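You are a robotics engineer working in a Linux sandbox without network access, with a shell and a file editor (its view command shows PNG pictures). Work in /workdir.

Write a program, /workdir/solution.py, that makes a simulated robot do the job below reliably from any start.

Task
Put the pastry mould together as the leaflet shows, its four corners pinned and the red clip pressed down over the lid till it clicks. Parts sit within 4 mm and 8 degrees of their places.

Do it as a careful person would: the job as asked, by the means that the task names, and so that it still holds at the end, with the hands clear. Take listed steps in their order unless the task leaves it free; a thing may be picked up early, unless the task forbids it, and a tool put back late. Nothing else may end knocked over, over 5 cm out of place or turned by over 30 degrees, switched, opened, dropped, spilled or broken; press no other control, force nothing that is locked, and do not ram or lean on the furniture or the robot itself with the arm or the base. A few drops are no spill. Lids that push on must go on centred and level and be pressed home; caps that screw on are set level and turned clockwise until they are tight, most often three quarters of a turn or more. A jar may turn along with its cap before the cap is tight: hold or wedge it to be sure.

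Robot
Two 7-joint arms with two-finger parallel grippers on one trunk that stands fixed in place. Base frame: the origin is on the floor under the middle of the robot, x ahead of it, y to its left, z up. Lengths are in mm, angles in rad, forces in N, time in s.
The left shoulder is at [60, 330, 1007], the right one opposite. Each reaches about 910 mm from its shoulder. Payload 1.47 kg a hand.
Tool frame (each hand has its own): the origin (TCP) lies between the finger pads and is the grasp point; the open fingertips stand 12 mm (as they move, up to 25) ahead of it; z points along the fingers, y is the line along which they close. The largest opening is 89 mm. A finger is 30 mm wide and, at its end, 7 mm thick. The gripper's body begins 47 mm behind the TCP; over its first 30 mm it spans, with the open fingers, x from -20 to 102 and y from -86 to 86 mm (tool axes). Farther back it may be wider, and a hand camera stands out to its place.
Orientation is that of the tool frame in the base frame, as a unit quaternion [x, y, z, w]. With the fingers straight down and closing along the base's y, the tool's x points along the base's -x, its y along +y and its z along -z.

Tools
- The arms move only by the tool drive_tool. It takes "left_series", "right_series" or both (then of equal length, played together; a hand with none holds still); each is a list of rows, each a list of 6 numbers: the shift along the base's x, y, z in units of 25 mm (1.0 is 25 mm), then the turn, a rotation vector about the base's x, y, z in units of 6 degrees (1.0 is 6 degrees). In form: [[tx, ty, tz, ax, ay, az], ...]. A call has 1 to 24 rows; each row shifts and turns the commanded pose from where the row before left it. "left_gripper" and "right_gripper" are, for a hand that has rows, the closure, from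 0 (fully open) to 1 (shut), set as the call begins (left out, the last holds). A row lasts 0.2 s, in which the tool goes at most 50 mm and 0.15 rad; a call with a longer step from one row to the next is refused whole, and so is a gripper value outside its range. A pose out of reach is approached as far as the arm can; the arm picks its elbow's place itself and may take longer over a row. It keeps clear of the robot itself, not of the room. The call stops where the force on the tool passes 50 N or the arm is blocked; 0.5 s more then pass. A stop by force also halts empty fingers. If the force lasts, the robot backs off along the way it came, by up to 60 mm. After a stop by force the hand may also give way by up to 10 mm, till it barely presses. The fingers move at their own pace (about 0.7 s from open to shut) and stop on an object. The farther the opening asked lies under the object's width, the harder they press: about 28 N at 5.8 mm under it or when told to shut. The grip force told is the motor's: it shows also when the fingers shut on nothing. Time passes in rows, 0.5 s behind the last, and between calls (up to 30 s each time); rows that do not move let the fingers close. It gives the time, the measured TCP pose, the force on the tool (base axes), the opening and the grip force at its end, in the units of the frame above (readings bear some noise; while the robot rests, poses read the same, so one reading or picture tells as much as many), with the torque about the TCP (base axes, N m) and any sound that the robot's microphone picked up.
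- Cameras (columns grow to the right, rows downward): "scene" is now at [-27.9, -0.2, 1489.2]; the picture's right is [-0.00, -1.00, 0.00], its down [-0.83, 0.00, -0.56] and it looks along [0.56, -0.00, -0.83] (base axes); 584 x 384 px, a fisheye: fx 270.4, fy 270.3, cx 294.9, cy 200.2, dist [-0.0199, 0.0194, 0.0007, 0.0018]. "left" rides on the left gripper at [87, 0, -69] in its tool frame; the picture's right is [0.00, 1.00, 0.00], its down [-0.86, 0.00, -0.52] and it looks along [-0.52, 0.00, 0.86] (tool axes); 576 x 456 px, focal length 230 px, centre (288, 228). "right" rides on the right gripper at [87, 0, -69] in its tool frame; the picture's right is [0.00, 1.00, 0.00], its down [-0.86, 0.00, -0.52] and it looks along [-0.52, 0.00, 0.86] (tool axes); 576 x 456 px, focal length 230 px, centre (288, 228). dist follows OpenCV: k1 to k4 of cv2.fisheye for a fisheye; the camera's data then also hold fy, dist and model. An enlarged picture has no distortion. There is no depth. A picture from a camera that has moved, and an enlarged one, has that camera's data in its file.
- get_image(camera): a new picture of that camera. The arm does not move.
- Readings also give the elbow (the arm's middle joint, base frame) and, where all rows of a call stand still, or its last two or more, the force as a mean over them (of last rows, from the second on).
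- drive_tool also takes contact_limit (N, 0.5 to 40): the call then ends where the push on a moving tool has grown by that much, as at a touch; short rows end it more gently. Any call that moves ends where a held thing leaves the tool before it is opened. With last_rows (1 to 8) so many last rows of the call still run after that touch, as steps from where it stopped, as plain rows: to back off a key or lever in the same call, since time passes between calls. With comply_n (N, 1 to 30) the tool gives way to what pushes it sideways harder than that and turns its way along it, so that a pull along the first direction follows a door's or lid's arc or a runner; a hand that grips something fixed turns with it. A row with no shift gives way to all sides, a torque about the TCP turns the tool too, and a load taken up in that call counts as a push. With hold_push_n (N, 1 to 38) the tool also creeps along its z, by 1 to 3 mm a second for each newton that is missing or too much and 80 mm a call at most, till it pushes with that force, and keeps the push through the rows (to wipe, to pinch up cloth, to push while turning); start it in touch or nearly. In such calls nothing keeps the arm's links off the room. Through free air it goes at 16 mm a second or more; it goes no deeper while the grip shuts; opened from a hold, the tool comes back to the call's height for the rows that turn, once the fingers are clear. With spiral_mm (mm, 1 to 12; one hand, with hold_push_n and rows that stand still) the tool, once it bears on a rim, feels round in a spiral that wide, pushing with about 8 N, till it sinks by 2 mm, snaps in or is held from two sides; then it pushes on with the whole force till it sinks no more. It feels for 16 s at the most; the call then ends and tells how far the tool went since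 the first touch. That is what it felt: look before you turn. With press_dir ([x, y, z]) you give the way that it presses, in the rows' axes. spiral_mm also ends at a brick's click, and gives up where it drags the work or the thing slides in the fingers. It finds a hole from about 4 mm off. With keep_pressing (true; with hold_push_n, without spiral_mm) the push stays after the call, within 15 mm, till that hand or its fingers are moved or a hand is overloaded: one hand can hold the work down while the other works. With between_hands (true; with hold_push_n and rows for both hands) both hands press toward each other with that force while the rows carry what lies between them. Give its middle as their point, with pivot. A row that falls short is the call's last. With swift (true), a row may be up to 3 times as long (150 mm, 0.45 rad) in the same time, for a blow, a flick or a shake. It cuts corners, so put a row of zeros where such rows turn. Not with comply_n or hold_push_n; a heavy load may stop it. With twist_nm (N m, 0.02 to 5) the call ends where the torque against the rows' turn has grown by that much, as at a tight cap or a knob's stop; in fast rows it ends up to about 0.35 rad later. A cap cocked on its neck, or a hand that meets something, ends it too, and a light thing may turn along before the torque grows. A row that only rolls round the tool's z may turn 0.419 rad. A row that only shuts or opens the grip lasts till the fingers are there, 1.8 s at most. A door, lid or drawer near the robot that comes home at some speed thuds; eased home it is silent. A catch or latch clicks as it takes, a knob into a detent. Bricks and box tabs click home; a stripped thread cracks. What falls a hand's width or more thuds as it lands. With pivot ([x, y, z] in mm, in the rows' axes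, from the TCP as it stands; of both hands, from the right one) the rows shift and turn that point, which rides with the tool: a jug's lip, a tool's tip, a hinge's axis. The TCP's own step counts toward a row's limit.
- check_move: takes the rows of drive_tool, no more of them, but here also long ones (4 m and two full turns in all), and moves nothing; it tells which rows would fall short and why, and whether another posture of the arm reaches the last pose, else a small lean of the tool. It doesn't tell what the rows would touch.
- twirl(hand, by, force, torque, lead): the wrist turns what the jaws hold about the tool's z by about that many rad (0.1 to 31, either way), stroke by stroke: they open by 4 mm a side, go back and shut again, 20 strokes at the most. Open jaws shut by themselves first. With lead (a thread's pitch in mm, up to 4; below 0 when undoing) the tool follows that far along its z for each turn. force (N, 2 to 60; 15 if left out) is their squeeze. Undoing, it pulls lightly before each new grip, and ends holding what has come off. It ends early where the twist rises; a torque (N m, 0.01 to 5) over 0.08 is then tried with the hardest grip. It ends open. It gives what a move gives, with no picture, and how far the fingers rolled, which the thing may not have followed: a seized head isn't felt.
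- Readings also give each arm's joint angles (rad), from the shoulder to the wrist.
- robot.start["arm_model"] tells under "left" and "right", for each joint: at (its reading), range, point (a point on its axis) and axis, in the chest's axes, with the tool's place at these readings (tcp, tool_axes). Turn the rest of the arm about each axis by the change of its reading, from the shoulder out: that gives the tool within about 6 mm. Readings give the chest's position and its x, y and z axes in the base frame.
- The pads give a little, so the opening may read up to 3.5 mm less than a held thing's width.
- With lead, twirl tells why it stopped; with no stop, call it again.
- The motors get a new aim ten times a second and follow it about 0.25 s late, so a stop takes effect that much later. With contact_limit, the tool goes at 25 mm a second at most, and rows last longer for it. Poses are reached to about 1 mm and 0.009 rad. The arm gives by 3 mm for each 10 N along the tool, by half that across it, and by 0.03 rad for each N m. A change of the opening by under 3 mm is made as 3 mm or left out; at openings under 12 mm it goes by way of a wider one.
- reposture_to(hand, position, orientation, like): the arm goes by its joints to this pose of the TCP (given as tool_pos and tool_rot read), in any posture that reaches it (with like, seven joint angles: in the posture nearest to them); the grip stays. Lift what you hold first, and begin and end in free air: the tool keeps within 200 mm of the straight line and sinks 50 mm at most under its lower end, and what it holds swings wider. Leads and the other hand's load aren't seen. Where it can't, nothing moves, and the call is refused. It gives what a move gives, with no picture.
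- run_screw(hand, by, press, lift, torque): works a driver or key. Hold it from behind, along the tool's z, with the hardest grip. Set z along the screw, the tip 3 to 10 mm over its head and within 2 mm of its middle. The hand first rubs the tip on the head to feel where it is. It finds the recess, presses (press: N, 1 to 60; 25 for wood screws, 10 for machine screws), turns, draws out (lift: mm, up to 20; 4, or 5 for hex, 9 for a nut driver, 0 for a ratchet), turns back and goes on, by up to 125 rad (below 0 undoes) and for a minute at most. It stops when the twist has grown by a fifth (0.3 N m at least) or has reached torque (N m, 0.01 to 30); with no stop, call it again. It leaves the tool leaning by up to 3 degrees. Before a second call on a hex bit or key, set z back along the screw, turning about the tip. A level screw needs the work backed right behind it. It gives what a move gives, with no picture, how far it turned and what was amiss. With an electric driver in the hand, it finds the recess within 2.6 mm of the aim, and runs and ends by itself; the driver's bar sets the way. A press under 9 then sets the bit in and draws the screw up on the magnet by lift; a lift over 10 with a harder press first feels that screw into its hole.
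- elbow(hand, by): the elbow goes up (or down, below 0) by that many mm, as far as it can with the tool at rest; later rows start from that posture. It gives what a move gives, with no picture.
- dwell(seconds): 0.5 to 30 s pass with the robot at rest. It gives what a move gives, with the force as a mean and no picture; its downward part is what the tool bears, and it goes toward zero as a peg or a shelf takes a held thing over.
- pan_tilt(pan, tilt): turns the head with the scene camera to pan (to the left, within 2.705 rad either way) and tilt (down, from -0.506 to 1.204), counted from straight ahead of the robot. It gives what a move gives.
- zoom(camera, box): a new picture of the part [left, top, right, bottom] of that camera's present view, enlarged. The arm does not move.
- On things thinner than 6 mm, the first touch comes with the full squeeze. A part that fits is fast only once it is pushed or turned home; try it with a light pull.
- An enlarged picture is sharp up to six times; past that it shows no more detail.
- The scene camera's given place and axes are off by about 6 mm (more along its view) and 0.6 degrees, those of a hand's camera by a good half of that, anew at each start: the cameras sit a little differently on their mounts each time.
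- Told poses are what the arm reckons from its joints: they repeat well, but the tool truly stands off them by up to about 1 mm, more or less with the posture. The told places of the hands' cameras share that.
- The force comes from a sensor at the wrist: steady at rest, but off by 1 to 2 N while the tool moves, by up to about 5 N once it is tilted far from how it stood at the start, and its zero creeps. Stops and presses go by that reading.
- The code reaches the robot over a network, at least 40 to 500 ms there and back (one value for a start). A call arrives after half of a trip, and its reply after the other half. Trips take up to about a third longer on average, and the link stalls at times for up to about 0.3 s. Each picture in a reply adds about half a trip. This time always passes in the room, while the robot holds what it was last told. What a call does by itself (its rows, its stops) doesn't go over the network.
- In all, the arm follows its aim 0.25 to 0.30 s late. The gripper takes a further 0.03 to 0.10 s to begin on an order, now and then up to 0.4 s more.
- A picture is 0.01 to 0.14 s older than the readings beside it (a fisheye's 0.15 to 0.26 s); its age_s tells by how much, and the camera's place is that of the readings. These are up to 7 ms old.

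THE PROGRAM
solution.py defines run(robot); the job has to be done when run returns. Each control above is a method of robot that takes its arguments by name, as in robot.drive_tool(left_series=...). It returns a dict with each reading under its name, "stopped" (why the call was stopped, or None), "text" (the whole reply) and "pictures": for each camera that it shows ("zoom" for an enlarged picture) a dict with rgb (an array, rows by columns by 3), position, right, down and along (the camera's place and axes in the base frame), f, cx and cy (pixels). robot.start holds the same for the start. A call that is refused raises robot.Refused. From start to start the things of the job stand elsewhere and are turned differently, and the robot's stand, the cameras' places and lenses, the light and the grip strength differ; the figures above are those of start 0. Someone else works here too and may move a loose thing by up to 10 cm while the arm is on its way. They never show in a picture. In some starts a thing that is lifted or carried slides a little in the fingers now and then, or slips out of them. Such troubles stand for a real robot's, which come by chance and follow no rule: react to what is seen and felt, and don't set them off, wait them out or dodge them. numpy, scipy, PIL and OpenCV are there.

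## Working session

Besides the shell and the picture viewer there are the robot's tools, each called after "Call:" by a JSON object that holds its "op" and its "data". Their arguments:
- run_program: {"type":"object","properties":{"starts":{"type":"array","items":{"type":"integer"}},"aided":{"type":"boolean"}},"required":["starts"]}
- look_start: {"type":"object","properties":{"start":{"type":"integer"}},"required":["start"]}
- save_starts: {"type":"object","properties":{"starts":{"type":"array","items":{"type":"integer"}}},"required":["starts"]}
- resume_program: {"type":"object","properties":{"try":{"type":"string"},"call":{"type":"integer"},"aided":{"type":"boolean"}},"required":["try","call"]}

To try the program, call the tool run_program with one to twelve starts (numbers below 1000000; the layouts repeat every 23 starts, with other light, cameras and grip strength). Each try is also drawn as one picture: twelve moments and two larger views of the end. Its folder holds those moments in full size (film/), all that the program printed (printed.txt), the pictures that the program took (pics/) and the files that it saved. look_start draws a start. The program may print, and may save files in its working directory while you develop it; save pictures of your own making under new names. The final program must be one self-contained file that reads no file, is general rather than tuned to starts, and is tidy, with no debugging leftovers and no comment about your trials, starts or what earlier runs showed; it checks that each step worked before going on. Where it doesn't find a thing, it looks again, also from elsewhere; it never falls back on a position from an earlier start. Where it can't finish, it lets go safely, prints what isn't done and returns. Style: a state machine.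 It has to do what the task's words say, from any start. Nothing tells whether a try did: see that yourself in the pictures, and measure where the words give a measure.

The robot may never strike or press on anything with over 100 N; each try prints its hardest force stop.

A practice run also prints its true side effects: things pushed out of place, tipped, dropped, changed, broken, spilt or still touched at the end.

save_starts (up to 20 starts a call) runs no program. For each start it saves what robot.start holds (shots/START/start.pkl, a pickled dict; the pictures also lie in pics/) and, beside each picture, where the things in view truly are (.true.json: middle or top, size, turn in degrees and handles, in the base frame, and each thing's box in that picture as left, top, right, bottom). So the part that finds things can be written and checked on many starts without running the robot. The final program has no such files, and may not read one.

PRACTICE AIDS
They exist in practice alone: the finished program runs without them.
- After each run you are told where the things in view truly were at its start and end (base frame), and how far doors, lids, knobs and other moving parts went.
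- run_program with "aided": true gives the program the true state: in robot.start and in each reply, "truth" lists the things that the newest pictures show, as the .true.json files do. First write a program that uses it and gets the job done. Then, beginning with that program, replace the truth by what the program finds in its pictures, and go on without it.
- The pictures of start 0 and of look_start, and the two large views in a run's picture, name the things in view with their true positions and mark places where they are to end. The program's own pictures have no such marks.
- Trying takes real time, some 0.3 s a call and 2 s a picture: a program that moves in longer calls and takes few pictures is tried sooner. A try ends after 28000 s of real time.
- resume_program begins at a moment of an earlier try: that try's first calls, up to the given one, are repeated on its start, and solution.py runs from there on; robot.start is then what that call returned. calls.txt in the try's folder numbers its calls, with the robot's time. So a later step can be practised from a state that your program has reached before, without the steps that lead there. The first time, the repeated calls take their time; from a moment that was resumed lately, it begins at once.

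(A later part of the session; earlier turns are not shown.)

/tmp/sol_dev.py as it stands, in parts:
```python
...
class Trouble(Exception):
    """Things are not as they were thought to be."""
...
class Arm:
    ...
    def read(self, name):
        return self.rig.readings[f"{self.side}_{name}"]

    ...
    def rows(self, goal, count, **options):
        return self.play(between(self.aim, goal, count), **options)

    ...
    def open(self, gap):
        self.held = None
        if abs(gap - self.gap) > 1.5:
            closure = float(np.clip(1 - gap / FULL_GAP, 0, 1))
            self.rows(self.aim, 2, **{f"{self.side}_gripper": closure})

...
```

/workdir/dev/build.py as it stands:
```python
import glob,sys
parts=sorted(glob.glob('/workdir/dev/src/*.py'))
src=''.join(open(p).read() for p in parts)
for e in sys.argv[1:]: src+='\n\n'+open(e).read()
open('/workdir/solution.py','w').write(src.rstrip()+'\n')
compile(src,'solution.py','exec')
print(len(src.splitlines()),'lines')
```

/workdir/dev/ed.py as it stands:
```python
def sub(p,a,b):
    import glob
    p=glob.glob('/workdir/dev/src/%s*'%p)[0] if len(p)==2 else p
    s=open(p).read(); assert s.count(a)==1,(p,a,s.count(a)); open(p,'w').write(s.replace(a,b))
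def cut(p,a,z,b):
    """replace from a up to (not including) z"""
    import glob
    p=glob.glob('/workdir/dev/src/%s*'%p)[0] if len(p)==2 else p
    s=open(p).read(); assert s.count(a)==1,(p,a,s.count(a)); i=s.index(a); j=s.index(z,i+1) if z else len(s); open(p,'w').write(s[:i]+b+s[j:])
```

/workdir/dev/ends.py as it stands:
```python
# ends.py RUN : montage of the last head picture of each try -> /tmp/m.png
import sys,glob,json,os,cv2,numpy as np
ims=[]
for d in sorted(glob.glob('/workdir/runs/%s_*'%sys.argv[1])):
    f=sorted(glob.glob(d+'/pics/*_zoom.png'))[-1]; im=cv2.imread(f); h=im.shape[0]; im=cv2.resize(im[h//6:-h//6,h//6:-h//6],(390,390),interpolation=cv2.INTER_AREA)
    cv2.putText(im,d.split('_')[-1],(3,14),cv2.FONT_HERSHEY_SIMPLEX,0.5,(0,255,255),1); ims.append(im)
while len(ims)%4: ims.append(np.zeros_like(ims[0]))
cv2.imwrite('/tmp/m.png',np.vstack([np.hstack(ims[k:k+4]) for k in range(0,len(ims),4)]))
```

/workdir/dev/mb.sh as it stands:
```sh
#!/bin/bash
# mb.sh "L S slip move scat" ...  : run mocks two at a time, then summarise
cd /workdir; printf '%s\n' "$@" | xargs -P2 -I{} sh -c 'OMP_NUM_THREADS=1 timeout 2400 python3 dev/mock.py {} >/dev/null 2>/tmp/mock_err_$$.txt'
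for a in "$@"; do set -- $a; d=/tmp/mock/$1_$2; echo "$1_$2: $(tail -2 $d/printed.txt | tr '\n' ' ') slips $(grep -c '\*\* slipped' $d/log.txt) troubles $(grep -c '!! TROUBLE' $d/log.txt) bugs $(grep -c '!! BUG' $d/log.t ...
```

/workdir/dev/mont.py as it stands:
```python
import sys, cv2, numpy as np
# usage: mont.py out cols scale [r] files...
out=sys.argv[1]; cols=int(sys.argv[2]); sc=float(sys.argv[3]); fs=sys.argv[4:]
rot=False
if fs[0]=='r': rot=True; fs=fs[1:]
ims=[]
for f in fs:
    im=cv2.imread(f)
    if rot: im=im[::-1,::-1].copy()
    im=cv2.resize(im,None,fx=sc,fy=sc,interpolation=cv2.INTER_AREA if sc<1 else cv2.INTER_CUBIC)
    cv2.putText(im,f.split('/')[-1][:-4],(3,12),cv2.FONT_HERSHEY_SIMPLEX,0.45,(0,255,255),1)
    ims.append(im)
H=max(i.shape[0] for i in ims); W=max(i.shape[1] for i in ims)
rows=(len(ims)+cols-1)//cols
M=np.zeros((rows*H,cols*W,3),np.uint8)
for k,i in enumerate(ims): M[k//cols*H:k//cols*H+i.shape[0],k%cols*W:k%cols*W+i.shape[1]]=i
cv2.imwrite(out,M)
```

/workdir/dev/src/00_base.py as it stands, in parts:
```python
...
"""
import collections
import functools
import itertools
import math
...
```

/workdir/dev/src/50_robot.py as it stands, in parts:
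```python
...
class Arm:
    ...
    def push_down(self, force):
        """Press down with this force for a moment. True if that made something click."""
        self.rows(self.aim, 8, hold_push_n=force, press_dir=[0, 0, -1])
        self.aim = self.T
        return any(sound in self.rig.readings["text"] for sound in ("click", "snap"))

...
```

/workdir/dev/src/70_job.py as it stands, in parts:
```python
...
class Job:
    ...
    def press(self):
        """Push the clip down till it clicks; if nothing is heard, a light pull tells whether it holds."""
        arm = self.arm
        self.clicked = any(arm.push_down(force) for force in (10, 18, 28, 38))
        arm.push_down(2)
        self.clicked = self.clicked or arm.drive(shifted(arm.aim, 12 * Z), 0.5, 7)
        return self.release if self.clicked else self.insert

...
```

```bash
cd /workdir; cat runs/026_start46/printed.txt; cat dev/hp.py; head -3 runs/026_start46/calls.txt; grep -c . runs/026_start46/calls.txt; grep -i "stop\|force" runs/026_start46/calls.txt | head; ls runs/026_start46/film
```

```text
Looking again: the sole slipped out of the left hand.
Looking again: the long wall slipped out of the left hand.
Looking again: the pin slipped out of the right hand.
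Looking again: the right arm was stopped: stopped in row 3 (right hand): the force on the tool passed its limit at 52 N (the readings are from after the stop); the commanded pose is now the measured one.
Looking again: the clip is stuck.
Looking again: the left hand did not close rightly on the chimney.
The mould is put together.
# hp.py RUN a b : list the hand pictures (camera place, where it looks) with call numbers
import json,glob,os,sys,numpy as np
d='/workdir/runs/'+sys.argv[1]; a,b=int(sys.argv[2]),int(sys.argv[3])
calls=[l.split() for l in open(d+'/calls.txt')]; pc=[c for c in calls if c[3] in('zoom','get_image')]
fs=sorted(glob.glob(d+'/pics/*.json'),key=lambda f:int(os.path.basename(f).split('_')[0])); fs=[f for f in fs if not os.path.basename(f).startswith('000')]
for f,c in zip(fs,pc):
    j=json.load(open(f)); p=np.array(j['position'])
    if a<=int(c[0])<=b and p[2]<1400: print('%s#%s:%ds(%d,%d,%d)'%(os.path.basename(f).split('_')[0],c[0],float(c[1]),*p),end=' ')
print(len(fs),len(pc))
1 3.2 s reposture_to
2 7.5 s reposture_to
3 8.7 s pan_tilt
691
00_0s.png
01_34s.png
02_96s.png
03_140s.png
04_201s.png
05_282s.png
06_389s.png
07_542s.png
08_747s.png
09_874s.png
10_1028s.png
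11_1196s.png
```

View /workdir/runs/026_start46/film.png

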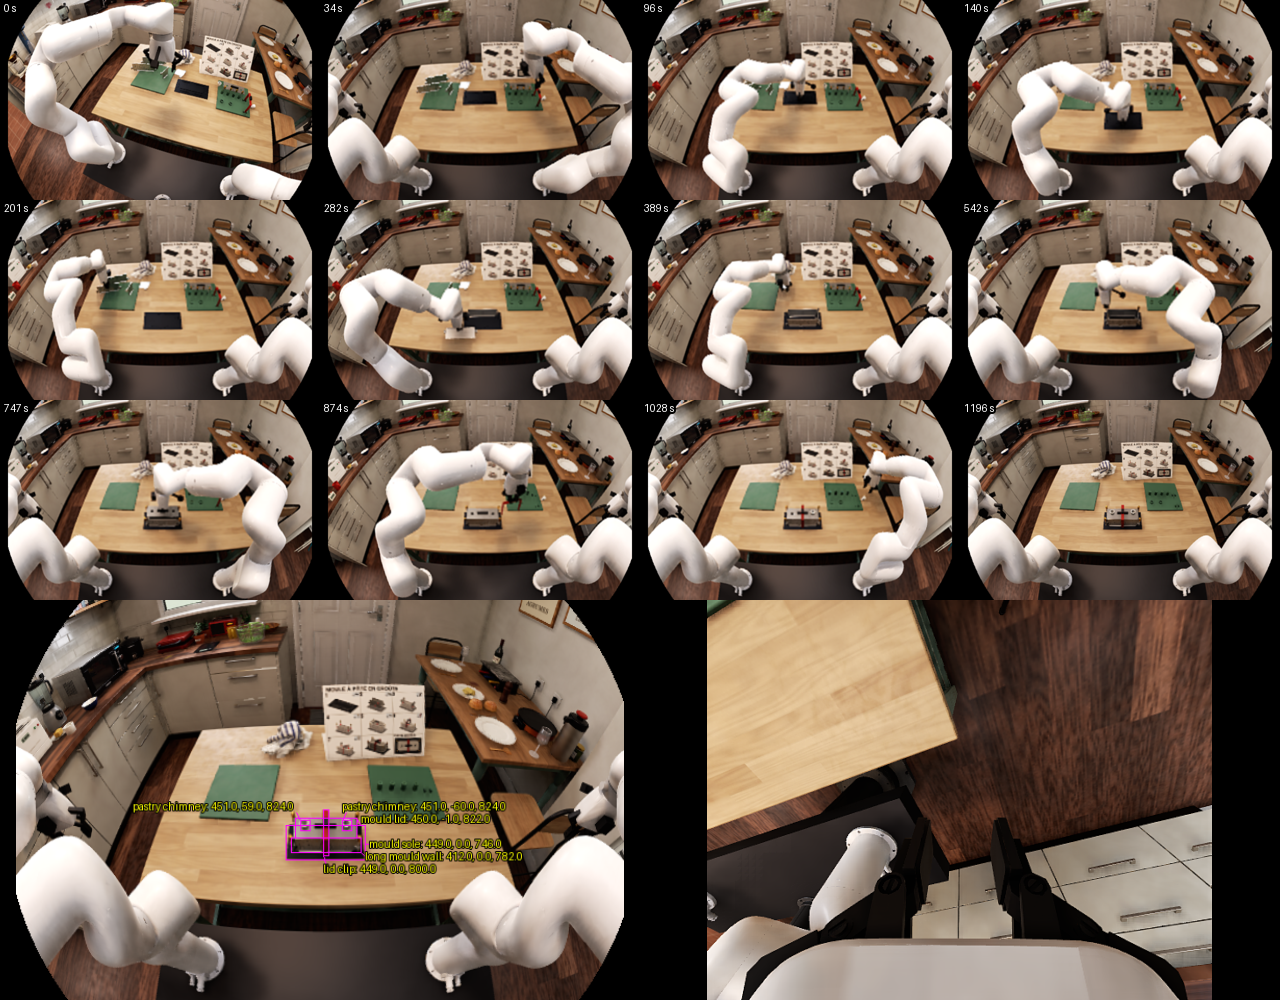

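```bash
cd /workdir; awk '$2>755 && $2<900 {printf "%s:%d:%s ",$1,$2,substr($4,1,1)}' runs/026_start46/calls.txt; echo; python3 dev/hp.py 026_start46 440 525
```

```text
441:756:d 442:756:z 443:756:z 444:761:d 445:766:r 446:766:z 447:766:z 448:767:d 449:769:d 450:770:d 451:772:d 452:774:d 453:780:d 454:785:d 455:786:d 456:786:z 457:786:z 458:790:d 459:790:z 460:790:z 461:794:d 462:799:d 463:800:d 464:800:z 465:800:z 466:804:d 467:805:d 468:805:d 469:807:d 470:808:d 471:808:z 472:808:z 473:812:d 474:813:d 475:814:d 476:816:d 477:819:d 478:821:d 479:823:d 480:824:d 481:825:d 482:827:d 483:829:d 484:833:r 485:833:z 486:833:z 487:835:d 488:838:r 489:838:z 490:840:r 491:840:z 492:843:r 493:843:z 494:852:d 495:856:r 496:856:z 497:856:z 498:857:d 499:859:d 500:860:d 501:862:d 502:863:d 503:867:d 504:869:d 505:874:d 506:878:d 507:879:d 508:882:d 509:884:d 510:885:d 511:890:r 512:890:z 513:890:z 514:891:d 515:894:r 516:894:z 517:897:r 518:897:z 519:899:r 520:899:z 
490#442:756s(448,-86,986) 494#446:766s(603,-293,1008) 504#456:786s(448,-87,1042) 508#459:790s(448,-86,1044) 513#464:800s(448,-86,945) 520#471:808s(448,-87,946) 539#489:838s(463,-77,1090) 541#491:840s(530,4,1090) 543#493:843s(462,85,1090) 546#496:856s(447,-86,1003) 567#516:894s(456,-332,1090) 569#518:897s(496,-236,1089) 571#520:899s(409,-180,1090) 575#524:911s(418,-173,997) 225 225
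```

```bash
cd /workdir/runs/026_start46/pics; ls | grep png | awk -F_ '$1>=513 && $1<=572' | sort -n | tr '\n' ' '; python3 /workdir/dev/mont.py /tmp/m.png 4 0.6 $(ls | grep png | awk -F_ '$1>=513 && $1<=568' | sort -n | sed -n '1,4p;6p;8p;10,11p;13,15p')
```

```text
513_zoom.png 514_zoom.png 520_zoom.png 521_zoom.png 535_zoom.png 536_zoom.png 539_zoom.png 541_zoom.png 543_zoom.png 546_zoom.png 547_zoom.png 563_zoom.png 564_zoom.png 567_zoom.png 569_zoom.png 571_zoom.png 
```

View /tmp/m.png

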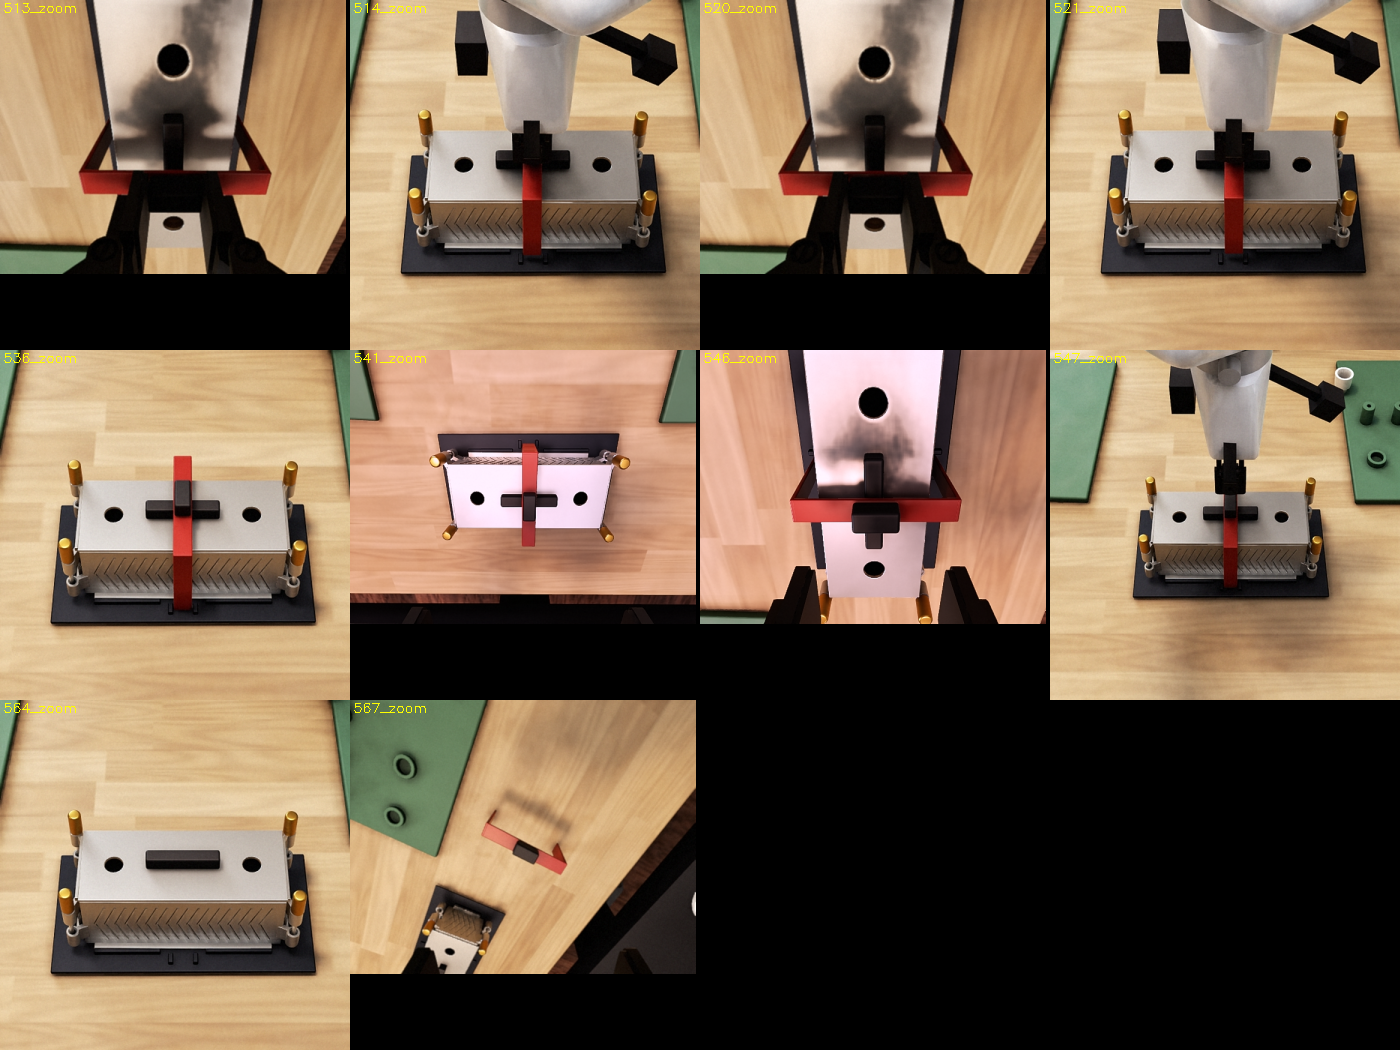

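```bash
cd /workdir; for d in runs/028_* runs/027_*; do echo "$(basename $d | cut -c3-): $(grep "hold_push_n" $d/log.txt | sed -E "s/.*'hold_push_n': ([0-9]+)\} \[[^,]*,[^,]*, ([0-9.]+)\] F \[([^,]*), ([^,]*), ([^]]*)\].*gap [0-9.]+ */\1:z\2(\3 \4 \5)/; s/\| heard: /!/" | tr '\n' ' ')"; done; grep -n "def rows" -A22 dev/src/50_robot.py
```

```text
8_start105: 10:z865.3(-1.1 -0.4 9.2) 18:z864.1(-2.8 -3.0 17.5)!snap 2:z864.0(1.4 3.2 2.2) 
8_start107: 10:z864.9(-3.2 -1.8 10.1) 18:z864.3(-3.7 -1.7 17.2) 28:z863.5(-8.8 -8.4 27.7)!snap 2:z863.2(-1.1 -1.0 2.3) 
8_start108: 10:z864.2(-0.9 -1.2 9.5) 18:z863.8(-2.5 -0.7 16.6) 28:z863.1(-7.2 -5.8 27.4)!snap 2:z863.1(0.6 3.1 1.7) 
8_start109: 10:z864.6(-1.9 -0.8 10.1) 18:z864.4(-2.0 -0.3 16.3) 28:z863.3(-7.6 -6.1 28.9)!snap 2:z862.8(3.3 0.2 2.1) 
8_start110: 10:z864.7(-2.1 -2.0 9.1) 18:z864.3(-3.7 -1.7 18.5) 28:z863.6(-6.5 -0.9 26.4) 38:z862.9(-11.9 -7.3 37.7)!snap 2:z862.8(-1.0 0.6 2.9) 
8_start112: 10:z864.5(-3.4 -0.7 10.1) 18:z863.5(-8.6 -6.1 18.3)!snap 2:z863.4(-1.7 -0.2 2.7) 
8_start48: 10:z865.0(-1.4 -1.1 10.2) 18:z864.6(-1.6 -0.9 17.3) 28:z862.8(-9.0 -6.6 26.9)!snap 2:z862.6(0.5 2.8 1.9) 
8_start94: 10:z865.4(-0.9 -1.4 10.2) 18:z865.0(-2.0 -0.4 17.5) 28:z863.1(-7.5 -7.6 26.8)!snap 2:z862.9(3.4 -0.2 1.9) 
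7_start46: 10:z866.0(-1.3 -1.4 9.3) 18:z865.4(-1.8 -0.8 17.6) 28:z863.5(-8.9 -4.3 27.9)!snap 2:z862.8(1.1 2.8 2.1) 
7_start48: 10:z864.7(-0.7 -2.9 10.6) 18:z864.5(-1.8 -2.1 17.9) 28:z863.8(-6.9 -3.1 27.9) 38:z863.4(-10.8 -6.9 37.3)!snap 2:z862.7(0.0 1.5 2.2) 
7_start57: 10:z865.9(-1.5 -1.4 8.8) 18:z865.4(-1.6 -0.6 16.4) 28:z862.8(-9.3 -10.3 28.7)!snap 2:z862.5(-1.0 -1.8 2.3) 
7_start60: 10:z865.7(-1.7 -2.1 9.3) 18:z865.1(-3.0 -2.8 17.4) 28:z863.0(-8.3 -8.5 26.7)!snap 2:z862.8(-1.9 0.5 3.0) 
7_start70: 10:z864.6(-1.9 -1.1 9.2) 18:z864.3(-2.2 -0.7 16.1) 28:z863.3(-9.1 -6.9 28.7)!snap 2:z863.2(2.0 2.0 1.7) 
7_start81: 10:z865.7(-2.9 -1.0 10.4) 18:z865.4(-2.6 -0.7 15.9) 28:z863.4(-8.9 -5.3 27.7)!snap 2:z863.0(-0.8 -0.6 2.5) 
166:    def rows(self, goal, count, **options):
167-        return self.play(between(self.aim, goal, count), **options)
168-
169-    def drive(self, goal, step=40.0, limit=None):
170-        """Go straight to the goal, or till the push has grown by limit. True after such a touch."""
171-        if max(apart(goal, self.aim)) < 0.01:
172-            return False
173-        options = {"contact_limit": limit} if limit else {}
174-        for _ in range(2):
175-            off, turned = apart(goal, self.aim)
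176-            count = max(1, math.ceil(max(off / step, turned / min(7, 1.5 * step))))
177-            if self.rows(goal, count, **options):
178-                return True
179-            if apart(goal, self.T)[0] < 5:
180-                return False
181-        raise Trouble(f"the {self.side} arm does not get to where it should")
182-
183-    def trim(self, goal, point):
184-        """Take up what the point, which rides with the tool, is left beside its place at the goal."""
185-        for _ in range(2):
186-            error = (apply(goal, point) - apply(self.T, point)) * (1, 1, 0)
187-            if np.linalg.norm(error) > 0.45:
188-                self.aim = shifted(goal, -error)
```

```bash
cd /workdir; sed -n 1,165p dev/src/50_robot.py
```

```text
# ---------------------------------------------------------------- the robot

HOVER, LIFT, RELEASE = 70, 45, 11
CARRY, TRAVEL_HEIGHTS = (28, 85), (105, 150, 190, 240, 300)


class Trouble(Exception):
    """Things are not as they were thought to be."""


class Refusal(Trouble):
    """The robot would not carry out a call."""


def between(A, B, count):
    """Poses along the straight way from A to B, B included."""
    twist = rotvec(B[:3, :3] @ A[:3, :3].T)
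    return [pose(A[:3, 3] + u * (B[:3, 3] - A[:3, 3]), spin(u * twist) @ A[:3, :3])
            for u in np.arange(1, count + 1) / count]


def backed(T, by):
    """The tool pose, drawn back along its fingers."""
    return T @ pose((0, 0, -by))


class Rig:
    """The robot, and what it knows of the things on the worktop."""

    def __init__(self, robot):
        self.robot, self.readings = robot, dict(robot.start)
        self.left, self.right = self.arms = Arm(self, "left", 1), Arm(self, "right", -1)
        self.head, self.lens = Mount(6, 0.6), robot.start["pictures"]["scene"]
        self.table, self.worktop = WORKTOP, None
        self.things = [Thing(UNSEEN, pose((0, 0, WORKTOP)))]

    def call(self, control, **arguments):
        try:
            reply = getattr(self.robot, control)(**arguments)
        except self.robot.Refused as refusal:
            raise Refusal(f"{control} was refused: {refusal}") from refusal
        self.readings.update(reply)
        for arm in self.arms:
            if arm.held:
                arm.held.T = arm.T @ arm.hold
        return reply

    def other(self, arm):
        return self.right if arm is self.left else self.left

    def hazard(self, points, load):
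        """How much harm the load could do, or come to, if it fell at each of these points."""
        reach, others = 50 + 0.6 * load.shape.radius, [thing for thing in self.things if thing is not load]
        mould = [thing for thing in others if thing.shape is SOLE]
        clutter = [thing for thing in others if thing.shape is not WALL_BOARD or load.shape is SOLE]
        return (ramp(self.worktop.clearance(points, mould), reach, 0)
                + 0.4 * ramp(self.worktop.clearance(points, clutter), reach / 2, 0)
                + 2 * ramp(self.worktop.inset(points), reach, 0))

    def face_worktop(self):
        self.call("pan_tilt", pan=0, tilt=0.9)
        self.lens = self.call("get_image", camera="scene")["pictures"]["scene"]

    def zoom(self, camera, mount, middle, half, size):
        half = np.minimum(half, np.array(size) / 2)
        middle = np.clip(middle, half, size - half)
        box_ = [float(v) for v in (*(middle - half), *(middle + half))]
        picture = self.call("zoom", camera=camera, box=box_)["pictures"]["zoom"]
        return View(picture, mount, [piece for arm in self.arms for piece in arm.body()])

    def glance(self, point, half=150):
        """An enlarged picture from the head, of what lies within half of the point."""
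        lens = self.lens
        q = apply(inv(pose_of(lens)), point)
        angle = math.atan2(math.hypot(q[0], q[1]), q[2])
        bent = angle * np.polyval([*lens["dist"][::-1], 1], angle ** 2)
        middle = np.array([lens["cx"], lens["cy"]]) + lens["f"] * bent * unit(q[:2])
        size = lens["rgb"].shape[1::-1]
        half = max(lens["f"] * half / np.linalg.norm(q), size[0] / 12)
        return self.zoom("scene", self.head, middle, np.array([half, half]), size)

    def leeway(self, tool, gap, things):
        """How much room the hand would have to spare among the things and over the worktop."""
        hand = hand_shape(round(gap))
        points = apply(tool, hand.skin)
        return (np.minimum(distances(points, things), points[:, 2] - self.table) - hand.margin).min()


class Arm:
    """One arm with its hand and camera. hold is the pose of the held thing in the tool frame."""

    def __init__(self, rig, side, sign):
        self.rig, self.side, self.sign = rig, side, sign
        start = rig.robot.start
        chest = pose(start["chest position"], np.array(start["chest axes"]).T)
        self.chain = Chain(start["arm_model"][side], chest)
        self.lens, self.mount = start["pictures"][side], Mount(3.5, 0.35)
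        self.camera = inv(self.T) @ pose_of(self.lens)
        self.aim = self.T
        self.held = self.hold = self.width = None
        self.home = downward((250, sign * 640, 1050), 180 + sign * 20)
        self.parked = self.limbs(self.chain.postures([self.home])[0][0])

    def read(self, name):
        return self.rig.readings[f"{self.side}_{name}"]

    @property
    def T(self):
        return pose(self.read("tool_pos"), Rotation.from_quat(self.read("tool_rot")).as_matrix())

    @property
    def q(self):
        return np.array(self.read("joint angles"))

    @property
    def gap(self):
        return self.read("finger_gap")

    def limbs(self, q):
        joints = self.chain.forward(q[None])[1][0]
        return [Thing(shape, frame(joints[a], (0.3, 1, 0.2), joints[b] - joints[a]))
                for shape, a, b in ((FOREARM, 3, 5), (UPPER_ARM, 1, 3))]

    def body(self):
        return [Thing(hand_shape(round(self.gap)), self.T)] + self.limbs(self.q)

    def look(self, point, half):
        """An enlarged picture from the hand, of what lies within half of the point."""
        lens, q = self.lens, apply(inv(self.T @ self.camera), point)
        size, scale = np.array(lens["rgb"].shape[1::-1]), lens["f"] / max(q[2], 20)
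        middle = np.array([lens["cx"], lens["cy"]]) + scale * q[:2]
        return self.rig.zoom(self.side, self.mount, middle,
                             size * np.clip(scale * half / size[1], 1 / 12, 1 / 2), size)

    def move(self, control, goal, **arguments):
        """Make one moving call. True if a touch ended it."""
        stopped = self.rig.call(control, **arguments)["stopped"]
        off, turned = apart(goal, self.T)
        loaded = np.linalg.norm(self.read("ft_force")) > 3
        self.aim = goal if not stopped and (loaded or off < 1.3 and turned < 0.6) else self.T
        for arm in self.rig.arms:
            arm.check_hold()
        touched = "as much as was asked" in (stopped or "")
        if stopped and not touched and (self.held or "left the tool" not in stopped):
            raise Trouble(f"the {self.side} arm was stopped: {stopped}")
        return touched

    def check_hold(self):
        """Fingers that have closed further have lost their part, which then lies nobody knows where."""
        if self.held and self.gap < self.width - max(1.3, 0.2 * self.width):
            lost, self.held = self.held, None
            if self.rig.other(self).held is not lost:
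                self.rig.things.remove(lost)
            raise Trouble(f"the {lost.shape.name} slipped out of the {self.side} hand")

    def play(self, way, **options):
        """Go through the poses, one to a row. True if a touch ended them."""
        for first in range(0, len(way), 24):
            stretch = [self.aim, *way[first:first + 24]]
            rows = [[*(B[:3, 3] - A[:3, 3]) / 25, *rotvec(B[:3, :3] @ A[:3, :3].T) / (6 * DEG)]
                    for A, B in zip(stretch, stretch[1:])]
            if self.move("drive_tool", stretch[-1], **{f"{self.side}_series": np.array(rows).tolist()}, **options):
                return True
        return False
```

```bash
cd /workdir; sed -n 1,30p dev/src/00_base.py; cat > /tmp/e.py <<'E'
exec(open('/workdir/dev/ed.py').read())
sub('50','''def between(A, B, count):''','''class Halt(Trouble):
    """A move was stopped before its end."""


def between(A, B, count):''')
sub('50','raise Trouble(f"the {self.side} arm was stopped','raise Halt(f"the {self.side} arm was stopped')
sub('50','''        self.rows(self.aim, 8, hold_push_n=force, press_dir=[0, 0, -1])
''','''        with contextlib.suppress(Halt):
            self.rows(self.aim, 8, hold_push_n=force, press_dir=[0, 0, -1])
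''')
sub('00','import collections\n','import collections\nimport contextlib\n')
sub('70','for force in (10, 18, 28, 38))','for force in (10, 17, 23, 28, 33, 38))')
E
python3 /tmp/e.py; python3 dev/build.py dev/hook.py; timeout 570 dev/mb.sh "13 103 0.15" "2 104 0.15"
```

```text
"""Put the pastry mould together as its leaflet shows.

Lengths are in mm, angles in rad unless a name says degrees, and poses are 4x4 matrices
in the robot's base frame.
"""
import collections
import functools
import itertools
import math

import cv2
import numpy as np
from scipy import ndimage
from scipy.sparse import csgraph
from scipy.spatial.transform import Rotation

# ---------------------------------------------------------------- poses

X, Y, Z = np.eye(3)
DEG = math.pi / 180


def pose(p=(0, 0, 0), rot=None):
    T = np.eye(4)
    T[:3, 3] = p
    if rot is not None:
        T[:3, :3] = rot
    return T


2603 lines
13_103: The mould is put together. MOCK seated 12/12 calls 455 207s  slips 0 troubles 1 bugs 0 coll 3 wrong 0 reach 0 follow 0/0 drop 0
2_104: The mould is put together. MOCK seated 12/12 calls 540 261s  slips 3 troubles 3 bugs 0 coll 2 wrong 0 reach 0 follow 0/0 drop 0
```

```bash
cd /workdir; python3 dev/build.py; rm -rf backup/src_029; cp -r dev/src backup/src_029; cp solution.py backup/solution_029.py; awk 'length>118' solution.py | wc -l; python3 -m pyflakes solution.py 2>&1 | head; grep -n "_log\|_S\.\|open(\"\|pickle" solution.py | head; python3 - <<'E'
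import ast,re,collections
s=open('/workdir/solution.py').read(); t=ast.parse(s)
words=collections.Counter(re.findall(r'[A-Za-z_]\w*',s))
names={n.name for n in ast.walk(t) if isinstance(n,(ast.FunctionDef,ast.ClassDef))}|{n.id for n in ast.walk(t) if isinstance(n,ast.Name) and isinstance(n.ctx,ast.Store)}|{n.attr for n in ast.walk(t) if isinstance(n,ast.Attribute) and isinstance(n.ctx,ast.Store)}
print('used once:',[n for n in names if words[n]==1])
E
```

```text
2453 lines
0
python3.13: No module named pyflakes
used once: []
```

Call:
{"op": "run_program", "data": {"starts": [115,116,118,119,120,121,122,123]}}

```text
start 115: the program ran to its end; ended at 957 s after 498 calls; force stops 0; side effects: none; picture: runs/029_start115/film.png
truly, at the start (base frame, mm): mould sole middle [641.0, 20.0, 746.0], turned -88.0 degrees; long mould wall middle [797.0, 365.0, 787.0], turned 104.0 degrees; short mould wall middle [766.0, 137.0, 748.0], turned 165.0 degrees; long mould wall middle [701.0, 410.0, 787.0], turned 101.0 degrees; short mould wall middle [689.0, 236.0, 787.0], turned -18.0 degrees; corner pin middle [665.0, -197.0, 792.0], turned -90.0 degrees; corner pin middle [665.0, -242.0, 792.0], turned -90.0 degrees; corner pin middle [665.0, -287.0, 792.0], turned -90.0 degrees; corner pin middle [665.0, -332.0, 792.0], turned -90.0 degrees; mould lid middle [748.0, -295.0, 763.0], turned -90.0 degrees; pastry chimney middle [726.0, -166.0, 770.0], turned -99.0 degrees; pastry chimney middle [628.0, -453.0, 752.0], turned 77.0 degrees; lid clip middle [605.0, -380.0, 805.0], turned -90.0 degrees
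truly, at the end (base frame, mm): mould sole middle [441.0, 2.0, 746.0], turned -90.0 degrees; long mould wall middle [403.0, 2.0, 782.0], turned 90.0 degrees; short mould wall middle [442.0, -90.0, 782.0], turned 180.0 degrees; long mould wall middle [478.0, 2.0, 782.0], turned -90.0 degrees; short mould wall middle [440.0, 94.0, 782.0], turned 0.0 degrees; corner pin middle [481.0, 98.0, 797.0], turned -91.0 degrees; corner pin middle [483.0, -94.0, 797.0], turned -46.0 degrees; corner pin middle [400.0, 98.0, 797.0], turned 135.0 degrees; corner pin middle [400.0, -94.0, 797.0], turned -90.0 degrees; mould lid middle [441.0, 3.0, 822.0], turned -90.0 degrees; pastry chimney middle [442.0, 63.0, 824.0], turned -100.0 degrees; pastry chimney middle [440.0, -57.0, 824.0], turned 85.0 degrees; lid clip middle [441.0, 2.0, 800.0], turned -89.0 degrees
The mould is put together.

start 116: the program ran to its end; ended at 1032 s after 505 calls; force stops 0; side effects: none; picture: runs/029_start116/film.png
truly, at the start (base frame, mm): mould sole middle [640.0, 45.0, 746.0], turned -90.0 degrees; long mould wall middle [848.0, 433.0, 747.0], turned 105.0 degrees; short mould wall middle [537.0, 305.0, 787.0], turned -113.0 degrees; long mould wall middle [693.0, 186.0, 775.0], turned -179.0 degrees; short mould wall middle [677.0, 421.0, 787.0], turned -116.0 degrees; corner pin middle [665.0, -147.0, 792.0], turned -90.0 degrees; corner pin middle [665.0, -192.0, 792.0], turned -90.0 degrees; corner pin middle [665.0, -237.0, 792.0], turned -90.0 degrees; corner pin middle [665.0, -282.0, 792.0], turned -90.0 degrees; mould lid middle [748.0, -245.0, 763.0], turned -90.0 degrees; pastry chimney middle [611.0, -385.0, 758.0], turned 162.0 degrees; pastry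 chimney middle [573.0, -231.0, 770.0], turned -124.0 degrees; lid clip middle [605.0, -330.0, 805.0], turned -90.0 degrees; mould lid board middle [660.0, -245.0, 762.0], turned -90.0 degrees
truly, at the end (base frame, mm): mould sole middle [429.0, -1.0, 746.0], turned -90.0 degrees; long mould wall middle [390.0, 0.0, 782.0], turned 90.0 degrees; short mould wall middle [427.0, -94.0, 782.0], turned -179.0 degrees; long mould wall middle [466.0, -1.0, 782.0], turned -90.0 degrees; short mould wall middle [428.0, 92.0, 782.0], turned -1.0 degrees; corner pin middle [468.0, -97.0, 797.0], turned 90.0 degrees; corner pin middle [469.0, 95.0, 797.0], turned 90.0 degrees; corner pin middle [385.0, -98.0, 797.0], turned -136.0 degrees; corner pin middle [386.0, 97.0, 797.0], turned 134.0 degrees; mould lid middle [430.0, 0.0, 822.0], turned 90.0 degrees; pastry chimney middle [430.0, 61.0, 824.0], turned -15.0 degrees; pastry chimney middle [430.0, -60.0, 824.0], turned 56.0 degrees; lid clip middle [429.0, -1.0, 800.0], turned 90.0 degrees
Looking again: the left hand did not close rightly on the sole.
Looking again: the left hand did not close rightly on the long wall.
The mould is put together.

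start 118: the program ran to its end; ended at 946 s after 496 calls; force stops 0; side effects: none; picture: runs/029_start118/film.png
truly, at the start (base frame, mm): mould sole middle [590.0, 95.0, 746.0], turned -90.0 degrees; long mould wall middle [526.0, 484.0, 787.0], turned -91.0 degrees; short mould wall middle [533.0, 335.0, 787.0], turned 174.0 degrees; long mould wall middle [638.0, 382.0, 787.0], turned -90.0 degrees; short mould wall middle [564.0, 421.0, 787.0], turned 86.0 degrees; corner pin middle [615.0, -97.0, 792.0], turned -90.0 degrees; corner pin middle [615.0, -142.0, 792.0], turned -90.0 degrees; corner pin middle [615.0, -187.0, 792.0], turned -90.0 degrees; corner pin middle [615.0, -232.0, 792.0], turned -90.0 degrees; mould lid middle [698.0, -195.0, 763.0], turned -90.0 degrees; pastry chimney middle [611.0, -57.0, 758.0], turned 105.0 degrees; pastry chimney middle [563.0, -162.0, 770.0], turned 136.0 degrees; lid clip middle [555.0, -280.0, 805.0], turned -90.0 degrees; mould lid board middle [610.0, -195.0, 762.0], turned -90.0 degrees; mould leaflet middle [894.0, -109.0, 873.0], turned -89.0 degrees; mould wall board middle [619.0, 374.0, 746.0], turned -96.0 degrees
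truly, at the end (base frame, mm): mould sole middle [390.0, 19.0, 746.0], turned -90.0 degrees; long mould wall middle [352.0, 19.0, 782.0], turned 90.0 degrees; short mould wall middle [389.0, -74.0, 782.0], turned -179.0 degrees; long mould wall middle [427.0, 20.0, 782.0], turned -90.0 degrees; short mould wall middle [389.0, 112.0, 782.0], turned 1.0 degrees; corner pin middle [430.0, 116.0, 797.0], turned -89.0 degrees; corner pin middle [430.0, -77.0, 797.0], turned -91.0 degrees; corner pin middle [347.0, 116.0, 797.0], turned 143.0 degrees; corner pin middle [348.0, -79.0, 797.0], turned -136.0 degrees; mould lid middle [390.0, 19.0, 822.0], turned -90.0 degrees; pastry chimney middle [390.0, -41.0, 824.0], turned 105.0 degrees; pastry chimney middle [390.0, 78.0, 824.0], turned 167.0 degrees; lid clip middle [390.0, 19.0, 800.0], turned -90.0 degrees
Looking again: the lid slipped out of the right hand.
Looking again: the left hand did not close rightly on the chimney.
The mould is put together.

start 119: the program ran to its end; ended at 959 s after 545 calls; force stops 0; side effects: none; picture: runs/029_start119/film.png
truly, at the start (base frame, mm): mould sole middle [590.0, 145.0, 746.0], turned -90.0 degrees; long mould wall middle [678.0, 289.0, 786.0], turned 71.0 degrees; short mould wall middle [510.0, 384.0, 787.0], turned -171.0 degrees; long mould wall middle [666.0, 533.0, 787.0], turned 94.0 degrees; short mould wall middle [563.0, 623.0, 747.0], turned 178.0 degrees; corner pin middle [615.0, -47.0, 792.0], turned -90.0 degrees; corner pin middle [615.0, -92.0, 792.0], turned -90.0 degrees; corner pin middle [615.0, -137.0, 792.0], turned -90.0 degrees; corner pin middle [615.0, -182.0, 792.0], turned -90.0 degrees; mould lid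 middle [701.0, -123.0, 763.0], turned -90.0 degrees; pastry chimney middle [545.0, -286.0, 758.0], turned 107.0 degrees; pastry chimney middle [671.0, -333.0, 758.0], turned -54.0 degrees; lid clip middle [555.0, -230.0, 805.0], turned -90.0 degrees; mould lid board middle [610.0, -145.0, 762.0], turned -90.0 degrees; mould wall board middle [610.0, 435.0, 746.0], turned -90.0 degrees
truly, at the end (base frame, mm): mould sole middle [390.0, 1.0, 746.0], turned -90.0 degrees; long mould wall middle [427.0, 1.0, 782.0], turned -90.0 degrees; short mould wall middle [388.0, -92.0, 782.0], turned 180.0 degrees; long mould wall middle [352.0, 1.0, 782.0], turned 90.0 degrees; short mould wall middle [390.0, 94.0, 782.0], turned -1.0 degrees; corner pin middle [431.0, 97.0, 797.0], turned 90.0 degrees; corner pin middle [429.0, -96.0, 797.0], turned -47.0 degrees; corner pin middle [346.0, -95.0, 797.0], turned -134.0 degrees; corner pin middle [348.0, 98.0, 797.0], turned 135.0 degrees; mould lid middle [391.0, 3.0, 823.0], turned -90.0 degrees; pastry chimney middle [391.0, -57.0, 824.0], turned 108.0 degrees; pastry chimney middle [390.0, 63.0, 824.0], turned -128.0 degrees; lid clip middle [390.0, 1.0, 800.0], turned -91.0 degrees
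Looking again: the left arm finds no clear way.
The mould is put together.

start 120: the program ran to its end; ended at 861 s after 471 calls; force stops 0; side effects: none; picture: runs/029_start120/film.png
truly, at the start (base frame, mm): mould sole middle [592.0, 50.0, 746.0], turned -93.0 degrees; long mould wall middle [786.0, 204.0, 751.0], turned 89.0 degrees; short mould wall middle [650.0, 457.0, 787.0], turned 80.0 degrees; long mould wall middle [627.0, 297.0, 787.0], turned 93.0 degrees; short mould wall middle [556.0, 447.0, 787.0], turned -147.0 degrees; corner pin middle [615.0, -147.0, 792.0], turned -90.0 degrees; corner pin middle [615.0, -192.0, 792.0], turned -90.0 degrees; corner pin middle [615.0, -237.0, 792.0], turned -90.0 degrees; corner pin middle [615.0, -282.0, 792.0], turned -90.0 degrees; mould lid middle [685.0, -163.0, 763.0], turned 92.0 degrees; pastry chimney middle [663.0, -303.0, 770.0], turned -180.0 degrees; pastry chimney middle [609.0, -413.0, 752.0], turned -143.0 degrees; lid clip middle [555.0, -330.0, 805.0], turned -90.0 degrees
truly, at the end (base frame, mm): mould sole middle [420.0, 41.0, 746.0], turned -90.0 degrees; long mould wall middle [382.0, 42.0, 782.0], turned 89.0 degrees; short mould wall middle [421.0, 134.0, 782.0], turned -1.0 degrees; long mould wall middle [458.0, 41.0, 782.0], turned -90.0 degrees; short mould wall middle [419.0, -52.0, 782.0], turned 180.0 degrees; corner pin middle [463.0, 136.0, 797.0], turned -90.0 degrees; corner pin middle [461.0, -55.0, 797.0], turned -91.0 degrees; corner pin middle [380.0, 139.0, 797.0], turned -90.0 degrees; corner pin middle [378.0, -56.0, 797.0], turned -135.0 degrees; mould lid middle [421.0, 41.0, 822.0], turned -90.0 degrees; pastry chimney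 middle [421.0, -19.0, 824.0], turned -180.0 degrees; pastry chimney middle [420.0, 102.0, 824.0], turned 47.0 degrees; lid clip middle [420.0, 41.0, 800.0], turned 90.0 degrees
The mould is put together.

start 121: the program ran to its end; ended at 969 s after 516 calls; force stops 0; side effects: none; picture: runs/029_start121/film.png
truly, at the start (base frame, mm): mould sole middle [610.0, 62.0, 746.0], turned -92.0 degrees; long mould wall middle [771.0, 260.0, 750.0], turned -99.0 degrees; short mould wall middle [634.0, 266.0, 787.0], turned -78.0 degrees; long mould wall middle [599.0, 362.0, 787.0], turned 75.0 degrees; short mould wall middle [556.0, 450.0, 787.0], turned 92.0 degrees; corner pin middle [614.0, -149.0, 792.0], turned -90.0 degrees; corner pin middle [614.0, -194.0, 792.0], turned -90.0 degrees; corner pin middle [614.0, -239.0, 792.0], turned -90.0 degrees; corner pin middle [614.0, -284.0, 792.0], turned -90.0 degrees; mould lid middle [697.0, -248.0, 763.0], turned -90.0 degrees; pastry chimney middle [706.0, -125.0, 770.0], turned 96.0 degrees; pastry chimney middle [530.0, -295.0, 770.0], turned -2.0 degrees; lid clip middle [554.0, -332.0, 805.0], turned -90.0 degrees; mould wall board middle [597.0, 362.0, 746.0], turned -105.0 degrees
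truly, at the end (base frame, mm): mould sole middle [420.0, 40.0, 746.0], turned -90.0 degrees; long mould wall middle [382.0, 40.0, 782.0], turned 90.0 degrees; short mould wall middle [420.0, 132.0, 782.0], turned 1.0 degrees; long mould wall middle [457.0, 40.0, 782.0], turned -90.0 degrees; short mould wall middle [420.0, -53.0, 782.0], turned -180.0 degrees; corner pin middle [460.0, 137.0, 797.0], turned -135.0 degrees; corner pin middle [461.0, -57.0, 797.0], turned -46.0 degrees; corner pin middle [377.0, 136.0, 797.0], turned -90.0 degrees; corner pin middle [379.0, -56.0, 797.0], turned -135.0 degrees; mould lid middle [420.0, 38.0, 822.0], turned -90.0 degrees; pastry chimney middle [421.0, 99.0, 824.0], turned 97.0 degrees; pastry chimney middle [421.0, -22.0, 824.0], turned -2.0 degrees; lid clip middle [420.0, 40.0, 800.0], turned -90.0 degrees
Looking again: the sole slipped out of the left hand.
Looking again: the short wall slipped out of the left hand.
Looking again: the short wall slipped out of the left hand.
The mould is put together.

start 122: the program ran to its end; ended at 1036 s after 561 calls; force stops 0; side effects: none; picture: runs/029_start122/film.png
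truly, at the start (base frame, mm): mould sole middle [695.0, 171.0, 746.0], turned -79.0 degrees; long mould wall middle [753.0, 479.0, 787.0], turned -79.0 degrees; short mould wall middle [548.0, 625.0, 748.0], turned 5.0 degrees; long mould wall middle [688.0, 359.0, 787.0], turned 76.0 degrees; short mould wall middle [828.0, 553.0, 747.0], turned 87.0 degrees; corner pin middle [665.0, -47.0, 792.0], turned -90.0 degrees; corner pin middle [665.0, -92.0, 792.0], turned -90.0 degrees; corner pin middle [665.0, -137.0, 792.0], turned -90.0 degrees; corner pin middle [665.0, -182.0, 792.0], turned -90.0 degrees; mould lid middle [748.0, -145.0, 763.0], turned -90.0 degrees; pastry chimney middle [610.0, -333.0, 758.0], turned -81.0 degrees; pastry chimney middle [617.0, -116.0, 770.0], turned -139.0 degrees; lid clip middle [605.0, -230.0, 805.0], turned -90.0 degrees; mould wall board middle [657.0, 460.0, 746.0], turned -79.0 degrees
truly, at the end (base frame, mm): mould sole middle [439.0, 0.0, 746.0], turned -90.0 degrees; long mould wall middle [401.0, 0.0, 782.0], turned 90.0 degrees; short mould wall middle [438.0, 93.0, 782.0], turned 0.0 degrees; long mould wall middle [477.0, 0.0, 782.0], turned -90.0 degrees; short mould wall middle [438.0, -92.0, 782.0], turned -179.0 degrees; corner pin middle [480.0, 98.0, 797.0], turned -134.0 degrees; corner pin middle [479.0, -95.0, 797.0], turned 91.0 degrees; corner pin middle [396.0, -97.0, 797.0], turned -135.0 degrees; corner pin middle [397.0, 97.0, 797.0], turned 135.0 degrees; mould lid middle [441.0, 1.0, 822.0], turned 90.0 degrees; pastry chimney middle [440.0, -59.0, 824.0], turned -100.0 degrees; pastry chimney middle [440.0, 61.0, 824.0], turned 42.0 degrees; lid clip middle [439.0, 0.0, 800.0], turned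 89.0 degrees
Looking again: the short wall slipped out of the left hand.
The mould is put together.

start 123: the program ran to its end; ended at 886 s after 517 calls; force stops 0; side effects: none; picture: runs/029_start123/film.png
truly, at the start (base frame, mm): mould sole middle [638.0, 8.0, 746.0], turned -87.0 degrees; long mould wall middle [835.0, 276.0, 748.0], turned 78.0 degrees; short mould wall middle [553.0, 472.0, 748.0], turned 21.0 degrees; long mould wall middle [555.0, 322.0, 787.0], turned -173.0 degrees; short mould wall middle [556.0, 258.0, 787.0], turned -11.0 degrees; corner pin middle [665.0, -197.0, 792.0], turned -90.0 degrees; corner pin middle [665.0, -242.0, 792.0], turned -90.0 degrees; corner pin middle [665.0, -287.0, 792.0], turned -90.0 degrees; corner pin middle [665.0, -332.0, 792.0], turned -90.0 degrees; mould lid middle [746.0, -325.0, 763.0], turned 100.0 degrees; pastry chimney middle [721.0, -155.0, 758.0], turned 116.0 degrees; pastry chimney middle [651.0, -157.0, 758.0], turned -73.0 degrees; lid clip middle [605.0, -380.0, 805.0], turned -90.0 degrees
truly, at the end (base frame, mm): mould sole middle [439.0, 1.0, 746.0], turned -90.0 degrees; long mould wall middle [401.0, 0.0, 782.0], turned 90.0 degrees; short mould wall middle [440.0, -92.0, 782.0], turned 180.0 degrees; long mould wall middle [476.0, 0.0, 782.0], turned -90.0 degrees; short mould wall middle [437.0, 93.0, 782.0], turned 1.0 degrees; corner pin middle [479.0, 98.0, 797.0], turned -89.0 degrees; corner pin middle [482.0, -96.0, 797.0], turned -46.0 degrees; corner pin middle [396.0, 96.0, 797.0], turned -90.0 degrees; corner pin middle [399.0, -96.0, 797.0], turned -90.0 degrees; mould lid middle [439.0, 0.0, 822.0], turned -90.0 degrees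; pastry chimney middle [440.0, -60.0, 824.0], turned 115.0 degrees; pastry chimney middle [439.0, 60.0, 824.0], turned -73.0 degrees; lid clip middle [439.0, 1.0, 800.0], turned 91.0 degrees
Looking again: the sole slipped out of the left hand.
Looking again: the sole slipped out of the left hand.
The mould is put together.
```

```bash
cd /workdir; python3 dev/hp.py 029_start118 400 496; awk '$1>=415 && $1<=470 {printf "%s:%d:%s ",$1,$2,substr($4,1,1)}' runs/029_start118/calls.txt; python3 dev/ends.py 029
```

```text
458#412:763s(601,-232,1089) 460#414:766s(641,-135,1089) 462#416:769s(552,-78,1089) 467#421:791s(611,31,925) 476#429:806s(389,48,976) 479#432:812s(389,48,974) 483#436:819s(389,48,939) 489#442:833s(389,49,990) 493#445:843s(632,-159,970) 495#447:847s(631,-28,970) 498#450:852s(602,-146,926) 506#458:868s(608,22,951) 510#462:876s(539,-164,910) 522#473:897s(391,168,975) 525#476:903s(391,167,973) 529#480:912s(390,166,938) 535#486:925s(389,168,989) 539#490:936s(390,-108,1025) 542#492:939s(519,22,1025) 544#494:941s(388,151,1025) 170 170
415:769:r 416:769:z 417:784:r 418:786:d 419:790:r 420:791:d 421:791:z 422:792:z 423:794:d 424:797:d 425:799:d 426:800:d 427:803:d 428:806:d 429:806:z 430:807:z 431:811:d 432:812:z 433:812:z 434:817:d 435:819:d 436:819:z 437:820:z 438:824:d 439:829:d 440:831:d 441:833:d 442:833:z 443:833:z 444:843:r 445:843:z 446:847:r 447:847:z 448:851:r 449:852:d 450:852:z 451:853:z 452:855:d 453:857:d 454:859:d 455:861:d 456:863:d 457:868:d 458:868:z 459:869:z 460:872:d 461:875:r 462:876:z 463:878:d 464:880:d 465:882:d 466:884:d 467:885:d 468:887:d 469:890:r 470:892:d 
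```

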